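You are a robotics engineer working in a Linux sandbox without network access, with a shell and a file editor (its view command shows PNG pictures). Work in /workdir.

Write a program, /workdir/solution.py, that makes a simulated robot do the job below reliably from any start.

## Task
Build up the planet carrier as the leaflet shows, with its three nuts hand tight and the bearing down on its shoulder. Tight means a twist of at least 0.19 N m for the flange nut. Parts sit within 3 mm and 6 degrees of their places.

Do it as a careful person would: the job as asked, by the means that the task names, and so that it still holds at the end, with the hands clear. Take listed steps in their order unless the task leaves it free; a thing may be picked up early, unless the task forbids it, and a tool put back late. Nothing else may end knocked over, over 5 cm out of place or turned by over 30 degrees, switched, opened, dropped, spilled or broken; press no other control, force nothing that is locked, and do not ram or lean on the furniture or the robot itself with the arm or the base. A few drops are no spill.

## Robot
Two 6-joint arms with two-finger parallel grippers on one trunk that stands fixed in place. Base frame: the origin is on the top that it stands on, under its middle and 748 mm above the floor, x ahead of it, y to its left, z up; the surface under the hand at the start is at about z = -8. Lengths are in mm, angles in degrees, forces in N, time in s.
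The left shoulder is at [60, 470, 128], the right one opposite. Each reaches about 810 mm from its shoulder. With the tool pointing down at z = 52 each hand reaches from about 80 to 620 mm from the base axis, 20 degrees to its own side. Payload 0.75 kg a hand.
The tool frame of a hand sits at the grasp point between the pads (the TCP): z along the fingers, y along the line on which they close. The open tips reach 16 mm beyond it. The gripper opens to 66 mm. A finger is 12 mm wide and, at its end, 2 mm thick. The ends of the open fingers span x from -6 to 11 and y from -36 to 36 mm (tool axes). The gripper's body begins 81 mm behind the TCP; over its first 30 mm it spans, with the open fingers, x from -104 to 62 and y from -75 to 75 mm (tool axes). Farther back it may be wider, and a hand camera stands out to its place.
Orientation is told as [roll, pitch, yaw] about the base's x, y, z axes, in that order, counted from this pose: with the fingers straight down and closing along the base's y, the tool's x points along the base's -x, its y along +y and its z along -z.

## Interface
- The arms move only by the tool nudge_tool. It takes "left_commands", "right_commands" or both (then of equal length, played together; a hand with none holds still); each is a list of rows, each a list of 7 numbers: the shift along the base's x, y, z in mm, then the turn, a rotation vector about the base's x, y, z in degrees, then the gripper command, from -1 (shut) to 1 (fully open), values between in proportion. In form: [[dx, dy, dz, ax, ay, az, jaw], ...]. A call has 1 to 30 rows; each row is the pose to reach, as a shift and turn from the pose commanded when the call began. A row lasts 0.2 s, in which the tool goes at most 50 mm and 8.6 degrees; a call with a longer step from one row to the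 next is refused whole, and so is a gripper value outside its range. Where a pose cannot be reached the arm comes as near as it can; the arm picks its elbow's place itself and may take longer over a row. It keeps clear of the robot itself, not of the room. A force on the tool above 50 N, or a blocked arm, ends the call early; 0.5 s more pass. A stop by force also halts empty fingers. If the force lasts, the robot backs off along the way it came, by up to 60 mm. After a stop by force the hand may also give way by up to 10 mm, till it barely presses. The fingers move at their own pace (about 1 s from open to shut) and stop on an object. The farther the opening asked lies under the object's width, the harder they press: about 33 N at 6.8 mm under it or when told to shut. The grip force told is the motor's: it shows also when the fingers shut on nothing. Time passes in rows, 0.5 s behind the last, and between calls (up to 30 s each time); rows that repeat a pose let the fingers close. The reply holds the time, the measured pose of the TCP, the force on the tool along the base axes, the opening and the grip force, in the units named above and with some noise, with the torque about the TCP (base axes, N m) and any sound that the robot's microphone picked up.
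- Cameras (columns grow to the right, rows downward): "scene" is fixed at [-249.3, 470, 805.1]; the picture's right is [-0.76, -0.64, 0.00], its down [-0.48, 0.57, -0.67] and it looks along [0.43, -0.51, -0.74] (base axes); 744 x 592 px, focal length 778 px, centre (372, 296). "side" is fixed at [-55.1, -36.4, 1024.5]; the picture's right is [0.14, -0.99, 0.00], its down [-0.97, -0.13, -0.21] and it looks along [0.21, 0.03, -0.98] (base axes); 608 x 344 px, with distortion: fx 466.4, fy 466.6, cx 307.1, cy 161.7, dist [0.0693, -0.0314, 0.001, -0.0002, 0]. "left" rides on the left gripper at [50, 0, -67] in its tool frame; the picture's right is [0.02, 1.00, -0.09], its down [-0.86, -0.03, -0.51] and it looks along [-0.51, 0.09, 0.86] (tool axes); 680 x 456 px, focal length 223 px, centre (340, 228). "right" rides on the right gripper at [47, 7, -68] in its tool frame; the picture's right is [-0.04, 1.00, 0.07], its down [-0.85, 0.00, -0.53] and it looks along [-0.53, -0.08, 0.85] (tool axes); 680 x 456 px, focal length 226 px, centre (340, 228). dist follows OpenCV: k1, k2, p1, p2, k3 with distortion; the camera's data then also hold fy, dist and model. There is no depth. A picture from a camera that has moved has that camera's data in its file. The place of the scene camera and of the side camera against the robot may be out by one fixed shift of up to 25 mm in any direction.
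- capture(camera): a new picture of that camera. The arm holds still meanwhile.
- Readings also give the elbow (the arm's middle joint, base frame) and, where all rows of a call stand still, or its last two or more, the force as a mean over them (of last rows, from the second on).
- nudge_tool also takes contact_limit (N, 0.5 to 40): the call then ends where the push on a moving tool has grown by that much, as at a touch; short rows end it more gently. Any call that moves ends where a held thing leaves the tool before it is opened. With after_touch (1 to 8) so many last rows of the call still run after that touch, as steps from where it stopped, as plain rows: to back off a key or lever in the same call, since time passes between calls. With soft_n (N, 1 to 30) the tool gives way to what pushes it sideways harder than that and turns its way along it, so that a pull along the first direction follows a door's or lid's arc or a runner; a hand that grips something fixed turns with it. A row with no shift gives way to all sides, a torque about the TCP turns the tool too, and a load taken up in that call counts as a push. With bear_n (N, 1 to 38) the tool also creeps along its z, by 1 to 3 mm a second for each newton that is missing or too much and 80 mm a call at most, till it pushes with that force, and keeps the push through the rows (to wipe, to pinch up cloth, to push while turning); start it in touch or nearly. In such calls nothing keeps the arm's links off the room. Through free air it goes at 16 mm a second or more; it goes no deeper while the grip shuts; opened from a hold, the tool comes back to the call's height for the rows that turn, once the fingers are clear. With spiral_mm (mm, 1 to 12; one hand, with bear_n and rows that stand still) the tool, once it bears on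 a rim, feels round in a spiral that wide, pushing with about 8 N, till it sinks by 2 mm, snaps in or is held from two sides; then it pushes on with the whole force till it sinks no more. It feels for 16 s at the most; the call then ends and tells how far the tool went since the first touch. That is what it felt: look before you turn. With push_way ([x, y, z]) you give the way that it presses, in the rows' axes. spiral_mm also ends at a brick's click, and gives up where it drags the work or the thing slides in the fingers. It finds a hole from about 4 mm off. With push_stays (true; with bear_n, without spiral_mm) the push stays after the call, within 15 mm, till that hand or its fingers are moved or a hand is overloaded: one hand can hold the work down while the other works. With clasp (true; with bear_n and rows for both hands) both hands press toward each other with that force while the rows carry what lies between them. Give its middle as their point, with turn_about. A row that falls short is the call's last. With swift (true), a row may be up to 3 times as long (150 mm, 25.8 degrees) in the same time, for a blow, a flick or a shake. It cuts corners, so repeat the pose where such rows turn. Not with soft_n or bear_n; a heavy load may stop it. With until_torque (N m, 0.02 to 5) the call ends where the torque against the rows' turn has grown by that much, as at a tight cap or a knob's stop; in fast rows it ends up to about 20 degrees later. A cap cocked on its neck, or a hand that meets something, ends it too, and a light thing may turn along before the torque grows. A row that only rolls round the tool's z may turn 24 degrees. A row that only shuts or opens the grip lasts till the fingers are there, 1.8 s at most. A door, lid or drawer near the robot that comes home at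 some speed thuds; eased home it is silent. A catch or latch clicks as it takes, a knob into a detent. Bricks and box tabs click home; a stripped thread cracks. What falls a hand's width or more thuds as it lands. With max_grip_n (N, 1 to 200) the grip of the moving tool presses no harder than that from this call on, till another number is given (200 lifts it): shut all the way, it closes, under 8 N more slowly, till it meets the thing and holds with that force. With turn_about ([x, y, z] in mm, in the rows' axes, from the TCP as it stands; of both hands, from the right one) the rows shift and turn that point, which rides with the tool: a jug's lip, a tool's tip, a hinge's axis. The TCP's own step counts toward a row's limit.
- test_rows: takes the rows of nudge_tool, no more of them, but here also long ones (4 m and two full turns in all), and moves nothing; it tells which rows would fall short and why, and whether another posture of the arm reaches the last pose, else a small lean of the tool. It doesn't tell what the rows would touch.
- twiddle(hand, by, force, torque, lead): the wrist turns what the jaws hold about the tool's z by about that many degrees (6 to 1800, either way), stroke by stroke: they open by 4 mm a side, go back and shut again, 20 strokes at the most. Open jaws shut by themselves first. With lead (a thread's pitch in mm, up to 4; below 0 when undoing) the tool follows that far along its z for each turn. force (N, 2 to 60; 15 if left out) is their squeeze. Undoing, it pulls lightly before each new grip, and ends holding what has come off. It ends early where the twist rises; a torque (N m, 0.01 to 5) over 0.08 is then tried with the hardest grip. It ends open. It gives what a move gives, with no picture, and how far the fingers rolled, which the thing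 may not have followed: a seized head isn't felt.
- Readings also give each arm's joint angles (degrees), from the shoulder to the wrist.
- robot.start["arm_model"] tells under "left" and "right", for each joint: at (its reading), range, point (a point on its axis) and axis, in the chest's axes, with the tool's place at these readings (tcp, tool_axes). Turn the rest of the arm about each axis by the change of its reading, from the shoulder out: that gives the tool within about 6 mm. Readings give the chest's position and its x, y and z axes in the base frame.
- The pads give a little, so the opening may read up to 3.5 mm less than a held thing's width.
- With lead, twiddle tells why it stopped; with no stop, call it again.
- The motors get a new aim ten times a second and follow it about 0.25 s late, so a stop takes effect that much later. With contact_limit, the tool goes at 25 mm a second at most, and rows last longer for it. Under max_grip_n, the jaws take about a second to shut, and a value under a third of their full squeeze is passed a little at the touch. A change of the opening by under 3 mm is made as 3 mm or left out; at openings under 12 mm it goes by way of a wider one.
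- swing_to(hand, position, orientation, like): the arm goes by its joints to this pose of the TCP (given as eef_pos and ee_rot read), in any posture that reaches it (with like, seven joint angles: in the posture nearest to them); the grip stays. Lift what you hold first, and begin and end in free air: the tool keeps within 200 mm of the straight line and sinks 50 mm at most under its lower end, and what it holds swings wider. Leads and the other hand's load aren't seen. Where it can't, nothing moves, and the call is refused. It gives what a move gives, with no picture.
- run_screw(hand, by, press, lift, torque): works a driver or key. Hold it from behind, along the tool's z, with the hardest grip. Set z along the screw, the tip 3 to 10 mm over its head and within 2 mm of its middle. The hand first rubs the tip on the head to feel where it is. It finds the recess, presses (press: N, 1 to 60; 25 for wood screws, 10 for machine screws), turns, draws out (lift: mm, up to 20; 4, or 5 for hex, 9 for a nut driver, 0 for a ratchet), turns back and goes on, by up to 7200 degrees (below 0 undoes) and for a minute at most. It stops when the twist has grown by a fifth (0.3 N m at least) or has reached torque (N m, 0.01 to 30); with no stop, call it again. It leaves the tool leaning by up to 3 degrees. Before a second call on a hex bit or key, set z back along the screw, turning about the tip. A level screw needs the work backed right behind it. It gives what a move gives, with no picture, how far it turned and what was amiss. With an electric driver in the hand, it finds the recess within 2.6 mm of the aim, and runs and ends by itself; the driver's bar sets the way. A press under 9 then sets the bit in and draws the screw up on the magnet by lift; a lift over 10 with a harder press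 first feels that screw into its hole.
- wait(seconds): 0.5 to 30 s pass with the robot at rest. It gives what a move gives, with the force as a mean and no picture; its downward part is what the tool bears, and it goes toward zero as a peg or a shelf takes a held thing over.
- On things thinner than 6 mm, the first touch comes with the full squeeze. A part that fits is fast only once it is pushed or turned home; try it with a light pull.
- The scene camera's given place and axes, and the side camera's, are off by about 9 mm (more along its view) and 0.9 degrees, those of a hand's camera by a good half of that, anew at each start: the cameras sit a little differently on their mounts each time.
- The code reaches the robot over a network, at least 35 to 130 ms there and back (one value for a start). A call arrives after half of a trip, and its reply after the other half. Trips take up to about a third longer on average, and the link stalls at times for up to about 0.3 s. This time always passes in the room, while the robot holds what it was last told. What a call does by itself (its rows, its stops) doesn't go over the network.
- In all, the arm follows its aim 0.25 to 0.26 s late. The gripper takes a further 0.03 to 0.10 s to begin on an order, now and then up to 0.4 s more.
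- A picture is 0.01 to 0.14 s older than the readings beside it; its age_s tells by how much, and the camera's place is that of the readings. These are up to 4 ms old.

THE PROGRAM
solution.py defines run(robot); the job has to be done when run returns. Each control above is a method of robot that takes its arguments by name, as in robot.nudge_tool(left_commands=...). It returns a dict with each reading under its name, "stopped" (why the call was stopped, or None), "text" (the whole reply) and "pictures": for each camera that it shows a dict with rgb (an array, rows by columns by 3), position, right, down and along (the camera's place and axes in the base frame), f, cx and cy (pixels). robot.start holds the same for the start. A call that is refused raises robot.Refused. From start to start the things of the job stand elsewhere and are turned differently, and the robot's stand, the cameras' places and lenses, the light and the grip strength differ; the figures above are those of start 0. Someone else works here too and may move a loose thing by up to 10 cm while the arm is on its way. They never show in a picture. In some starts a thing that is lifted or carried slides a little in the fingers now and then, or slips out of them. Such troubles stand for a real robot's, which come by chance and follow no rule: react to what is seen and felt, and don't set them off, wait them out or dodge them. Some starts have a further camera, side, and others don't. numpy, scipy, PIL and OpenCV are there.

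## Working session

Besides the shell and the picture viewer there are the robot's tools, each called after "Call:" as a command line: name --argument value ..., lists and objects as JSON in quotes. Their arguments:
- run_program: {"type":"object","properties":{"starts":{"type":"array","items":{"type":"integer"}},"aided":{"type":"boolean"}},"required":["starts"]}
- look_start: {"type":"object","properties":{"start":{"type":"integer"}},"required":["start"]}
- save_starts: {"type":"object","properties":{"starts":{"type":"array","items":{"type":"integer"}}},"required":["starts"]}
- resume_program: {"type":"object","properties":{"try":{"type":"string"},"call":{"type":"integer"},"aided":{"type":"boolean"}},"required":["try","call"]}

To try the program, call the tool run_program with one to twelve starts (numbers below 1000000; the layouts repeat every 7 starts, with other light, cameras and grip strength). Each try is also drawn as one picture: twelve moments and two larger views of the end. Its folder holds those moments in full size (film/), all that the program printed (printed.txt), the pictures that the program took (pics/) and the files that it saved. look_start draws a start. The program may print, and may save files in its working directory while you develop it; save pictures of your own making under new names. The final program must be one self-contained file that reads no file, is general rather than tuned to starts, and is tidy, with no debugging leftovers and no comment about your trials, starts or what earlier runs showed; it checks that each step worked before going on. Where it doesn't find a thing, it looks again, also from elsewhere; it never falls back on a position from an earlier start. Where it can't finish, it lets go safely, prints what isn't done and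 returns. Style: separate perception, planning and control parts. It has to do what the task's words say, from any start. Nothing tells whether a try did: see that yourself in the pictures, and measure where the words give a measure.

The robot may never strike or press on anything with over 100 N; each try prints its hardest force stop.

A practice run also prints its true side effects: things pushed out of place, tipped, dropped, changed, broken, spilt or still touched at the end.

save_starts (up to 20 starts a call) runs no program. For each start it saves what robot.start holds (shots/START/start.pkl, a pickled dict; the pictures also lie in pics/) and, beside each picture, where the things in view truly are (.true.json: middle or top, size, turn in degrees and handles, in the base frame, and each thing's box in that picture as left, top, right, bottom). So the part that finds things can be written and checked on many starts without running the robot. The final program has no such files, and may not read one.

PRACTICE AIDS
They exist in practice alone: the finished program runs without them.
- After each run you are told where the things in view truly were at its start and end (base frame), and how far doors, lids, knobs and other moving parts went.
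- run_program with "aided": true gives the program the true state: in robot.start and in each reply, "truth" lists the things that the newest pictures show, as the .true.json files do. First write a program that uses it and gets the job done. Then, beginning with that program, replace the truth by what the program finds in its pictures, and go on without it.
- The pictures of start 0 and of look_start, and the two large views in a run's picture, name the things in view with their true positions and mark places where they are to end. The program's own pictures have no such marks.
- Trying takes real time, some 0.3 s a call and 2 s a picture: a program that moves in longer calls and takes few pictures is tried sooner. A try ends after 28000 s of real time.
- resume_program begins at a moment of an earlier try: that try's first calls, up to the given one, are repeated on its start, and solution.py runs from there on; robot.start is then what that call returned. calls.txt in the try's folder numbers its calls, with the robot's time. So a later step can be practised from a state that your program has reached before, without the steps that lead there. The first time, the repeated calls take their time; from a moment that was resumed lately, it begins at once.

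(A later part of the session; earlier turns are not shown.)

```bash
cd /workdir && wc src/* && cat src/70_job.py
```

```text
   121    340   3137 src/00_head.py
   275   1674  12431 src/10_shapes.py
   149    713   6591 src/20_kin.py
   274   1746  14315 src/30_vision.py
   343   2051  18062 src/40_scene.py
   407   2490  20989 src/50_plan.py
   299   1405  13395 src/60_arm.py
   395   1792  18061 src/70_job.py
  2263  12211 106981 total
# ==================================================================================================
# The job: looking about
# ==================================================================================================

class Lookout:
    """Moves the hands' cameras about to learn, and to keep up with, where everything is."""

    def __init__(self, hands):
        self.hands, self.scene, self.planner = hands, hands.scene, hands.planner

    def get_bearings(self):
        """Calibrates both arms on the carrier and finds the kit."""
        scene, overview = self.scene, []
        scene.reset()
        self.hands.draw_back()
        views = [self._find_carrier()]
        for chain in scene.chains:
            self._calibrate(chain, views)
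            overview += self._survey(chain, self._own_half(chain))
        for shape, count in KIT.items():
            scene.parts += scene.detect(shape, overview, count)
        scene.adjust(views + overview, (2, 1.5, 1, 1))
        dev_bearings(self, views, overview)  #dev

    def _find_carrier(self):
        places = [(200, 0), (130, 60), (270, 80), (200, 200)]
        for (x, y), chain in itertools.product(places, self.scene.chains):
            pose = self.planner.viewpoint(chain, np.array([x, y * np.sign(chain.shoulder[1])]), 175.0)
            for view in self._views(chain, self.planner.first_safe(chain, [pose])):
                if self.scene.discover_carrier(view):
                    return view
        raise Failure("the carrier is not to be seen")

    def _calibrate(self, chain, views):
        known = len(views)
        for view in self._views(chain, self.planner.calibration_poses(chain)):
            if self.scene.register(view):
                views.append(view)
                self.scene.adjust(views, (1.5,))
        self.scene.adjust(views, (3, 2, 1.5, 1))
        P('calibrated', len(views) - known, max(map(self.scene.misfit, views)), np.abs(chain.errors / chain.ERROR_SPREAD).max())  #dev
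        if len(views) < known + 5 or max(map(self.scene.misfit, views)) > 1.5:
            raise Failure("the views of the carrier don't agree")

    @staticmethod
    def _own_half(chain):
        return np.multiply([(270, 110), (170, 110), (50, 120), (50, 230), (160, 230), (260, 230),
                            (260, 350), (250, 440), (170, 350), (80, 320)],
                           (1, np.sign(chain.shoulder[1])))

    def _nearest_first(self, place):
        return sorted(self.scene.chains, key=lambda chain: apart(chain.shoulder, place))

    def _views(self, chain, poses):
        for pose in poses:
            with contextlib.suppress(NoWay):
                yield self.hands.travel(chain, pose, WIDE_OPEN).look()

    def _survey(self, chain, targets, turn=0, lowest=130):
        return list(self._views(chain, self.planner.survey_poses(chain, targets, turn, lowest)))

    def look_at(self, place, chain=None):
        """Close views of a place from three sides."""
        chain = chain or self._nearest_first(place)[0]
        around = place[:2] + three(62.0, azimuth(place - chain.shoulder) / DEG + 60)
        return self._survey(chain, around, lowest=102)

    def take_stock(self, place, chain=None):
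        """Measures the parts around a place anew, and forgets those that are gone."""
        scene, views = self.scene, self.look_at(place, chain)
        for part in scene.refresh(views):
            P('gone', part.shape.name, part.pose.p)  #dev
            if part is scene.carrier:
                part.pose = self._search(part.shape, part.pose.p).pose
            else:
                scene.parts.remove(part)
        return views

    def find_missing(self):
        for shape in self.scene.missing():
            self.scene.parts.append(self._search(shape, self.scene.lost_at))

    def _search(self, shape, lost_at):
        for suspect in self._suspects(shape, lost_at):
            place = np.r_[suspect.middle[:2], self.scene.table]
            views = self.look_at(place)
            found = self.scene.scan(shape, views, [place], FOUND)
            if found:
                P('FOUND', self.hands.arm.robot.n, shape.name, found[0].middle, round(found[0].pose.tilt / DEG)); dev_found(self, found[0], views)  #dev
                return found[0]
        raise Stuck("a %s is nowhere to be seen" % shape.name)

    def _suspects(self, shape, lost_at):
        """What may be a missing part: first near where it was lost, then in wider and wider looks."""
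        scene, rounds = self.scene, []
        chains = self._nearest_first(scene.carrier.pose.p if lost_at is None else lost_at)
        if lost_at is not None:
            views = self.look_at(lost_at)
            yield from scene.scan(shape, views, scene.tiles([lost_at], 85), SUSPECTED)[:2]
            rounds.append((chains[0], ring(75, 0, 6, lost_at[:2])[0], 0))
        for turn, chain in itertools.product((0, 50), chains):
            rounds.append((chain, np.vstack([[(100, 0), (280, 0)], self._own_half(chain)]), turn))
        for chain, targets, turn in rounds:
            views = self._survey(chain, targets, turn)
            yield from scene.scan(shape, views, scene.tiles(targets, 130), SUSPECTED)[:3]


# ==================================================================================================
# The job: mounting
# ==================================================================================================

GRIP_HOLDS = 12.0  # N along the fingers that a part takes without sliding
HOLDS_DOWN = 17.0  # N under which the carrier does not turn along with a nut
FIRM_PUSH = 35.0
THREAD_PITCH = 1.3
SNUG, TIGHT, WELL_TIGHT = 0.1, 0.205, 0.29  # N m


class Fitter:
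    """Mounts one part of the leaflet on its seat."""

    def __init__(self, lookout, fitting, place):
        self.lookout, self.hands = lookout, lookout.hands
        self.scene, self.planner = lookout.scene, lookout.planner
        self.fitting, self.place, self.shape = fitting, place, fitting.shape

    @property
    def arm(self):
        return self.hands.arm

    @property
    def seated(self):
        return self.scene.seated(self.fitting, self.place)

    def mount(self, again):
        if not (again and self._recover()):
            move = self._prepare()
            self.hands.take(move)
            self._insert(move.release)
        if self.shape is NUT:
            self._screw_down()
        if not self.arm.asked_opening:
            self.hands.let_go()
            self.arm.rise((self.shape.height - self.shape.pinch[2]) * self.scene.scale + 22)
        self._press_home()
        self.scene.note_mounted(self.fitting, self.place)

    def _recover(self):
        """Looks how things stand after a failure; True if the part is on its seat all the same."""
        if self.arm is None:
            return False
        trouble_at = self.arm.tool.p
        self.hands.get_free()
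        self.lookout.take_stock(trouble_at)
        if self.shape not in self.scene.missing() or apart(self.scene.lost_at, self.seated.pose.p) > 90:
            return False
        views = self.lookout.look_at(self.seated.pose.p)
        found = self.scene.on_seat(self.fitting, self.place, views, SURELY_SEEN)
        if found:
            self._stand_over(found[0])
        return bool(found)

    def _stand_over(self, part):
        chain, tool = self.planner.plan_reach(part)
        self.hands.travel(chain, tool.shifted(UP * (part.height + 15)), opening_for(part.width))
        self.arm.confirm_aim()

    def _prepare(self):
        """Rights and shifts parts as far as needed; returns the move that brings one to the seat.

        The cover hides the carrier from the hand that brings it, so that hand measures it first.
        """
        measured = self.shape is not COVER
        for _ in range(9):
            self.lookout.find_missing()
            move, mounts = self._next_move()
            if mounts and measured:
                return move
            if mounts:
                self.lookout.take_stock(self.seated.pose.p, move.chain)
                measured = True
                continue
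            P('HELP', move.width, move.opening, told_angles(move.part.pose @ move.grip), told_angles(move.release)); print(self.arm.robot.n, 'help', move.part.shape.name, round(move.part.pose.tilt / DEG))  #dev
            self.hands.take(move)
            with self.planner.trying(move.release):
                self.hands.put_down(move.release)
        raise Failure("a %s does not come to stand" % self.shape.name)

    def _next_move(self):
        """The move to make, and whether it mounts a part.

        Parts that have gone astray come first; if the wanted ones are hemmed in, room is made.
        """
        wanted = self.scene.loose(self.shape)
        for parts in (self.scene.astray(), wanted, self.scene.neighbours(wanted)):
            move = self.planner.plan_mounting(parts, self.seated)
            if move:
                return move, True
            for part in parts:
                move = self.planner.plan_rescue(part, self.seated)
                if move:
                    return move, False
        raise Stuck("no hand can bring a %s to its seat" % self.shape.name)

    def _watch_carrier(self, view, hidden_by, trust):
        """Measures the carrier anew, unless the cover is over it."""
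        scene = self.scene
        if self.shape is not COVER and scene.follow(scene.carrier, view, [hidden_by], trust) is None:
            raise Failure("the carrier has moved")

    def _insert(self, release):
        """Brings the held part over its seat and pushes it on as far as the grip allows."""
        hands, arm = self.hands, self.arm
        way = (self.fitting.entry - self.fitting.seat) * self.scene.scale

        def over_entry(height, aside=(0, 0)):
            return holding(hands.load, self.seated.pose.shifted((*aside, way + height)), release)

        def look(trust):
            view = hands.check_load()
            self._watch_carrier(view, hands.load.at(view.tool @ hands.load.pose), trust)

        hands.travel(arm.chain, over_entry(HOVER)).confirm_aim()
        for aside in [(0, 0), (0, 0)] + three(1.3, 0):
            look(1.0)
            arm.descend(over_entry(12.0), hands.load.pose.p, 2.0)
            look(0.5)
            foot = hands.load.pose.p
            arm.tare()
            if arm.descend(over_entry(2.0, aside), foot, 0.6):
                arm.tare()
                P('above', arm.robot.n, arm.miss(over_entry(0), foot), (arm.q / DEG).round())  #dev
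                arm.descend(over_entry(-3.0, aside), foot, 3.0)
            left = arm.miss(over_entry(-way), foot)[2]
            P('entered', arm.miss(over_entry(0), foot), arm.lift - arm.unloaded)  #dev
            left -= arm.press(foot, left + 1.0, 5.0 if self.shape is NUT else GRIP_HOLDS)
            arm.relax()
            P('pressed', round(left, 1))  #dev
            view = arm.look()
            self._watch_carrier(view, hands.load.at(view.tool @ hands.load.pose), 0.5)
            if self.scene.on_seat(self.fitting, self.place, [view], SEEN):
                hands.load = None
                return
            P('RETRY'); print(arm.robot.n, 'retry', self.shape.name)  #dev
            arm.rise(way - left + 25)
        self.planner.failed.append(release)
        raise Failure("the %s does not go on" % self.shape.name)

    def _inspect(self):
        """The part on the seat, and how far it stands proud."""
        view = self.arm.look()
        self._watch_carrier(view, self.seated, 1.0)
        found = self.scene.on_seat(self.fitting, self.place, [view], SEEN)
        if found is None:
            raise Failure("the %s is not on its seat" % self.shape.name)
        return found

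    def _press_home(self):
        """Presses on the part with the fingertips if it stands proud; on the bearing in any case."""
        opening, face = self.fitting.face
        part, proud = self._inspect()
        if proud < (3.0 if self.shape is NUT else 1.8) and self.shape is not BEARING:
            return
        if self.arm.tool.tilt < 175 * DEG:
            self._stand_over(part)
            part, proud = self._inspect()
        arm = self.arm
        for _ in range(3):
            P('TAMP', proud); print('tamp', part.shape.name, round(proud, 1))  #dev
            touch = pinching(part.point(UP * face) + 5 * UP, arm.tool.yaw + np.pi)
            arm.set_opening(opening * part.scale)
            arm.tare()
            if arm.descend(touch.shifted(UP * 3), PAD, 0.6):
                arm.tare()
            arm.press(PAD, proud + 9, FIRM_PUSH)
            P('tamped', arm.miss(touch, PAD))  #dev
            arm.relax()
            arm.rise(part.height - face * part.scale + proud + 20)
            arm.set_opening(opening_for(part.width))
            part, proud = self._inspect()
            if proud < 2.5:
                return
        raise Failure("the %s does not go home" % self.shape.name)

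    def _screw_down(self):
        """Runs the nut down its stud, stroke by stroke, and tightens it."""
        arm, scale = self.arm, self.scene.scale
        proud = self._regrip(PAD_ON_AXIS) if arm.asked_opening else 10.0
        clockwise = -int(np.sign(arm.chain.jacobian(arm.q, arm.tool.p)[5, 5]))
        first, last = self.planner.roll_range(arm.chain, arm.q, 30 * scale)[::clockwise]
        P('range', first / DEG, last / DEG)  #dev
        idle = [0.05]
        for _ in range(30):
            snug = self._stroke(last - arm.aim[5], proud < 3.2, np.median(idle))
            P('stroke', arm.robot.n, round(arm.q[5] / DEG), arm.lift, arm.twist, arm.opening)  #dev
            around = arm.tool
            arm.set_opening(35.5 * scale)
            arm.descend(around.shifted(UP * arm.miss(around, PAD)[2]), PAD_ON_AXIS, 2.0)
            flats = ((arm.q[5] - first) * clockwise + 3 * DEG) // NUT.period
            if snug:
                flats = min(flats, 1) * ((last - arm.q[5]) * clockwise < 40 * DEG)
            if flats:
                arm.roll(-clockwise * flats * NUT.period, 22 * DEG)
                idle.append(abs(arm.twist))
            proud = self._regrip(PAD if snug else PAD_ON_AXIS)
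            if snug and self._tighten(clockwise, np.median(idle)):
                return
        raise Failure("a nut does not get tight")

    def _stroke(self, angle, is_near_seat, idle):
        """Turns the nut on; True if it gets snug.

        Near the seat the hand goes slowly and leans on the nut, lest the carrier spin along.
        """
        arm, snug = self.arm, False
        if is_near_seat:
            arm.press(PAD_ON_AXIS, 3.0, GRIP_HOLDS)
        pace = (7 if is_near_seat else 22) * DEG
        count = 1 + int(abs(angle) / (8 * pace))
        drop = THREAD_PITCH * self.scene.scale * abs(angle) / (2 * np.pi)
        for _ in range(count):
            arm.roll(angle / count, pace, drop / count, until_torque=SNUG)
            snug = bool(arm.stopped) or arm.twist - idle > SNUG
            P('  turn', round(arm.q[5] / DEG), arm.lift, arm.twist)  #dev
            if snug:
                break
        if is_near_seat or snug:
            arm.relax()
        return snug

    def _regrip(self, pad):
        """Takes the nut on its stud by its flats; returns how far it still stands proud."""
        arm = self.arm
        for _ in range(4):
            nut, proud = self._inspect()
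            yaw = arm.tool.yaw + np.pi + wrap(nut.pose.yaw - arm.tool.yaw, NUT.period)
            goals = [pinching(nut.point(NUT.pinch + 0.5 * UP), yaw + flats * NUT.period, 0.0, pad)
                     for flats in (0, 1, -1)]
            goal = next((goal for goal in goals if arm.chain.solve(goal, arm.q) is not None), goals[0])
            arm.descend(goal, pad, 0.9)
            arm.tare()
            arm.set_opening(0.0)
            P('regrip', arm.miss(goal, pad), goal.step_to(arm.tool)[3:] / DEG, arm.opening)  #dev
            if self.hands.holds(nut.width):
                return proud
            arm.set_opening(opening_for(nut.width))
            arm.rise(6.0)
        raise Failure("the fingers don't get hold of a nut")

    def _tighten(self, clockwise, idle):
        """Turns the nut on in small steps, leaning on it ever harder so that the carrier stays put."""
        arm = self.arm
        on_flats, twist = arm.opening, 0.0
        for step in range(10):
            if step % 3 == 0:
                arm.press(PAD, 4.0, HOLDS_DOWN + 2 * step)
            arm.roll(clockwise * 2.5 * DEG, 3 * DEG, rest=2)
            twist = max(twist, arm.twist - idle)
            P(' tighten', round(arm.q[5] / DEG, 1), arm.tool.p.round(1), arm.lift, arm.twist, idle, arm.opening)  #dev
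            if twist > WELL_TIGHT or arm.opening > on_flats + 0.9:
                break
        arm.relax()
        print('twist', round(twist, 2))  #dev
        return twist > TIGHT


def persist(step, attempts):
    """Tries a step again and again; it is told whether it has failed before."""
    for attempt in range(attempts):
        try:
            return step(attempt > 0)
        except Failure as failure:
            P('FAILURE', LOG and len(LOG) - 1, failure); print(len(LOG) - 1, str(failure)[:70])  #dev
            trouble = failure
    raise Stuck(trouble)


def run(robot):
    arms = [Arm(robot, hand) for hand in HANDS]
    scene = Scene(arm.chain for arm in arms)
    hands = Hands(arms, scene, Planner(scene))
    lookout = Lookout(hands)
    try:
        persist(lambda again: lookout.get_bearings(), 3)
        for fitting in LEAFLET:
            for place in fitting.places:
                persist(Fitter(lookout, fitting, place).mount, 12)
        print("The carrier is built up.")
    except Stuck as reason:
        left = ", ".join("%d x %s" % (n, shape.name) for shape, n in scene.to_mount.items() if n)
        print("Stopped, because %s. Not mounted: %s." % (reason, left))
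    try:
        persist(lambda again: (hands.get_free(), hands.park()), 4)
    except Stuck as reason:
        print("The hand could not be taken clear, because %s." % reason)
```

```bash
cd /workdir && cat src/60_arm.py
```

```text
# ==================================================================================================
# Control: one arm
# ==================================================================================================

class Arm:
    """Moves one arm.  Its joints are soft and stick, so it is steered by what they read."""

    STIFFNESS = np.repeat([200e3, 30e3], 3)  # N mm per radian

    def __init__(self, robot, hand):
        self.robot, self.hand = robot, hand
        self.chain = Chain(robot.start["arm_model"][hand], robot.start["chest position"])
        self._read(robot.start)
        self.aim, self.aim_is_sure = self.q.copy(), False
        self.unloaded, self.lead = 0.0, np.zeros(6)
        self.asked_opening = WIDE_OPEN
        self.chain.told_mount = self.told.inverse() @ read_camera(robot.start["pictures"][hand])

    def _read(self, reply):
        self.told = read_tool(reply, self.hand)
        angles = np.radians(reply[self.hand + "_joint angles"])[MOVING_JOINTS]
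        self.q = self.chain.joints_of(self.told, angles)
        self.opening = reply[self.hand + "_opening"]
        self.squeeze = reply[self.hand + "_grasp_force"]
        self.lift = reply[self.hand + "_ft_force"][2]
        self.twist = reply[self.hand + "_torque"][2]
        fell_short = self.hand + " hand out of reach" in reply["text"]
        self.stopped = reply["stopped"] or (fell_short and "fell short of a pose")

    @property
    def tool(self):
        return self.chain.tool(self.q)

    def look(self):
        picture = self.robot.capture(camera=self.hand)["pictures"][self.hand]
        self.q = self.chain.joints_of(read_camera(picture) @ self.chain.told_mount.inverse(), self.q)
        return View(picture, self.chain, self.q, self.opening)

    def _send(self, aims, **options):
        """One call that leads the arm through the given joint aims."""
        start, rows = self.chain.told_tool(self.aim), [np.zeros(7)]
        for aim in aims:
            step = start.step_to(self.chain.told_tool(aim))
            turn = step[3:] / DEG
            if np.linalg.norm(turn - rows[-1][3:6]) > 180:
                turn -= 360 * unit(turn)
            rows.append(np.r_[step[:3], turn, 2 * self.asked_opening / WIDE_OPEN - 1])
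        options[self.hand + "_commands"] = np.round(rows[1:], 4).tolist()
        try:
            self._read(self.robot.nudge_tool(**options))
        except self.robot.Refused as refusal:
            raise Failure("a move was refused: %s" % refusal) from None
        self.aim = (self.q if self.stopped else aims[-1]).copy()
        if self.stopped:
            P('STOP', self.stopped)  #dev
            self.aim_is_sure = False
            if "until_torque" not in options:
                raise Failure("the arm %s" % self.stopped)

    def confirm_aim(self):
        """Rows count from the robot's own aim, which drifts and is reset by stops; this sets it."""
        tool = self.chain.told_tool(self.aim)
        try:
            self._read(self.robot.swing_to(hand=self.hand, position=tool.p.tolist(),
                                           orientation=told_angles(tool),
                                           like=np.insert(self.aim / DEG, 2, 0).tolist()))
        except self.robot.Refused:
            P('SWING REFUSED')  #dev
            return
        self.aim_is_sure = not self.stopped
        if self.stopped:
            self.aim = self.q.copy()

    def follow(self, path):
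        """Moves through joint angles, and ends within some mm of the last."""
        for chunk in np.array_split(path + path[-1:], 1 + len(path) // 22):
            self._send(chunk)

    def glide(self, *waypoints, stride=33.0):
        path = self.chain.path(self.aim, waypoints, stride)
        if path is None:
            raise NoWay("a pose is out of reach")
        self.follow(path)

    def rise(self, height):
        self.glide(self.chain.tool(self.aim).shifted(UP * height), stride=10.0)

    def _ease_to(self, aim, rows):
        rows = max(rows, 1 + int(np.abs(aim - self.aim).sum() / (8 * DEG)))
        self._send(np.linspace(self.aim, aim, rows + 1)[1:])

    def miss(self, goal, tip):
        """Where a point of the tool is, counted from where it is at the goal."""
        return self.tool.apply(tip) - goal.apply(tip)

    def _step(self, goal, tip, drop, firmly):
        """Sinks by `drop` and steers `tip` toward the plumb line through its goal.

        The wrist sticks least, so it does the fine steering.
        """
        wanted = self.chain.solve(goal.shifted(UP * self.miss(goal, tip)[2]), self.q)
        if wanted is None:
            raise NoWay("a pose is out of reach")
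        miss, jacobian = wanted - self.q, self.chain.jacobian(self.q, self.tool.apply(tip))
        change = miss * np.r_[[0.6 if firmly else 0.15] * 3, 0, 0, 0.6]
        sideways = (jacobian @ (0.7 * miss - 0.5 * change))[:2]
        change[3:5] = np.linalg.solve(jacobian[:2, 3:5], sideways)
        change += np.linalg.solve(jacobian, [0, 0, -drop, 0, 0, 0])
        self._ease_to(self.aim + change, 2)

    def descend(self, goal, tip, tolerance):
        """Sinks along the plumb line to about the goal, ever slower; False if it meets something."""
        unloaded, lead = self.lift, self.aim - self.q
        for _ in range(40):
            miss = self.miss(goal, tip)
            height, off = miss[2], np.hypot(*miss[:2])
            if -2.0 < height < 1.0 and off < tolerance:
                return True
            if self.lift - unloaded > 9.0:
                return False
            if height < 1.0:
                tolerance += 0.08
            drop = np.clip(height / 3, 1.5, 12) if height >= 1.0 else 0.6 * height
            self._step(goal, tip, drop, height > 10 or off > 2.5)
        self.aim, self.aim_is_sure = self.q + lead, False  # the robot has held its aim back
        return False

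    def _give(self, force, tip):
        """How far the joints' aims must lead for the tip to press down with a force."""
        return -force * self.chain.jacobian(self.q, self.tool.apply(tip))[2] / self.STIFFNESS

    def tare(self):
        """Notes, in free air, what the arm reads and how its aim leads when it bears nothing."""
        self.unloaded, self.lead = self.lift, self.aim - self.q

    def press(self, tip, depth, force):
        """Pushes straight down till the tip has sunk by `depth` or no longer sinks under `force`."""
        start, sunk, push = self.tool, 0.0, np.clip(self.lift - self.unloaded - 3, 0, force)
        for _ in range(40):
            ahead = min(2.5 if sunk < 3 else 5.0, depth + 1.5 - sunk)
            aim = self.chain.solve(start.shifted(-UP * (sunk + ahead)), self.q)
            if aim is None:
                break
            self._ease_to(aim + self.lead + self._give(push, tip), 2)
            before, sunk, load = sunk, -self.miss(start, tip)[2], self.lift - self.unloaded
            P('  press', self.miss(start, tip).round(1), round(push, 1), self.lift, self.opening)  #dev
            if sunk > depth or (load > force and sunk < before + 0.5):
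                break
            if sunk < before + 0.6 * ahead:
                push = min(push + np.clip(0.6 * (force + 1.5 - load), -3, 2 + push / 2), 1.3 * force)
            else:
                push = max(push - 1.0, 0.0)
        return sunk

    def relax(self):
        """Takes the load off after pressing."""
        self._ease_to(self.q + self.lead, 4)

    def roll(self, angle, pace, drop=0.0, rest=0, **options):
        """Turns the last joint, by `pace` a row, while the tool sinks; then rests for some rows."""
        change = np.linalg.solve(self.chain.jacobian(self.q, self.tool.p), [0, 0, -drop, 0, 0, 0])
        change[5] += angle
        aims = np.linspace(self.aim, self.aim + change, 2 + int(abs(angle) / pace))[1:]
        self._send(np.vstack([aims] + [aims[-1]] * rest), **options)

    def set_opening(self, opening):
        self.asked_opening = min(opening, WIDE_OPEN)
        for _ in range(4):
            self._send([self.aim] * 3)
            if abs(self.opening - self.asked_opening) < 3 or (not opening and self.squeeze > 15):
                return


# ==================================================================================================
# Control: taking, carrying and putting down
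# ==================================================================================================

class Hands:
    """Works with one arm at a time, while the other one waits at its home."""

    def __init__(self, arms, scene, planner):
        self.arms, self.scene, self.planner = arms, scene, planner
        self.arm = None
        self.load = None  # the part that is held, posed in tool axes
        self.taken_at = None

    def draw_back(self):
        for arm in self.arms:
            arm.glide(*way_home(arm.chain, arm.chain.tool(arm.aim)))
            arm.confirm_aim()
        self.arm = None

    def park(self):
        if self.arm:
            self.travel(self.arm.chain, home(self.arm.chain))
            self.arm = None

    def travel(self, chain, goal, opening=None):
        """Takes an arm to a pose in free air; its fingers go to `opening` once they have risen."""
        if self.arm and self.arm.chain is not chain:
            self.park()
        arm = self.arm = next(arm for arm in self.arms if arm.chain is chain)
        opening = opening or arm.asked_opening
        path = self.planner.route(chain, arm.aim, goal, max(opening, arm.opening), self.load,
                                  20.0 if self.load else 33.0)
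        if opening != arm.asked_opening:
            rising = sum(apart(chain.tool(q).p, chain.tool(arm.aim).p) < 1 for q in path[:5])
            if 0 < rising < len(path):
                arm.follow(path[:rising])
                path = path[rising:]
        arm.asked_opening = opening
        arm.follow(path)
        if not arm.aim_is_sure:
            arm.confirm_aim()
        return arm

    def holds(self, width):
        return 0.3 * width < self.arm.opening < width + 1.0

    def take(self, move):
        part = move.part
        with self.planner.trying(part.pose @ move.grip):
            self._grip(part, move)
        self.scene.follow(part, self.arm.look(), trust=2.0)
        self.scene.parts.remove(part)
        self.load, self.taken_at = part.at(self.arm.tool.inverse() @ part.pose), self.arm.tool

    def _grip(self, part, move):
        """Comes down on a part, watching it all the way, and shuts the fingers on it."""
        over_top = part.skin[:, 2].max() - (part.pose @ move.grip).apply(PAD)[2] + 12

        def grip(rise=0.0):
            return (part.pose @ move.grip).shifted(UP * rise)

        arm = self.travel(move.chain, grip(over_top + 22), move.opening)
        P('TAKE', arm.robot.n, arm.hand, part.shape.name, part.pose.p, (arm.q / DEG).round())  #dev
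        self._confirm(part, 4.0)
        if arm.descend(grip(over_top), PAD, 2.0):
            self._confirm(part, 1.5 if part.is_upright else 3.0)
            arm.tare()
            if not arm.descend(grip(), PAD, 0.8):
                arm.relax()
        if arm.miss(grip(), PAD)[2] > 3.5:
            self._give_up_on(part, "the fingers met something beside the %s")
        arm.set_opening(0.0)
        P('shut', arm.miss(grip(), PAD), arm.opening - move.width)  #dev
        if not self.holds(move.width):
            self._give_up_on(part, "the fingers missed the %s")

    def _confirm(self, part, leeway):
        moved = self.scene.follow(part, self.arm.look(), trust=2.0)
        if moved is None:
            self._give_up_on(part, "the %s is gone")
        if moved > leeway:
            raise Failure("the %s has moved" % part.shape.name)

    def _give_up_on(self, part, reason):
        """Forgets where a part was thought to be, so that it is looked for anew."""
        self.scene.parts.remove(part)
        raise Failure(reason % part.shape.name)

    def check_load(self):
        """Looks how the load sits in the fingers now; returns that view."""
        view = self.arm.look()
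        load = measure_hold(self.load, view) if self.holds(self.load.width) else None
        if load is None:
            raise Failure("the %s has slipped" % self.load.shape.name)
        self.load = load
        return view

    def put_down(self, release):
        """Lowers the load until it touches, with the tool at about the given pose, and lets go."""
        arm = self.travel(self.arm.chain, release.shifted(UP * HOVER))
        P('PUT', arm.robot.n, release.p, (arm.q / DEG).round()); draw(arm.look(), [self.load.at(arm.tool @ self.load.pose)], 'put')  #dev
        arm.descend(release.shifted(UP * 16), PAD, 4.0)
        arm.tare()
        arm.press(PAD, arm.miss(release, PAD)[2] + 6, 4.0)
        arm.relax()
        self.scene.lost_at = arm.tool.apply(PAD)
        self.let_go()

    def let_go(self):
        self.load = None
        self.arm.set_opening(opening_for(self.arm.opening + 2))

    def get_free(self):
        """After a failure: puts back what is still held, and opens the hand."""
        arm = self.arm
        if arm is None:
            return
        self.scene.lost_at = arm.tool.apply(PAD)
        if not arm.asked_opening:
            arm.set_opening(0.0)
            if self.load and arm.opening > 6:
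                self.put_down(self.taken_at)
            else:
                self.let_go()
```

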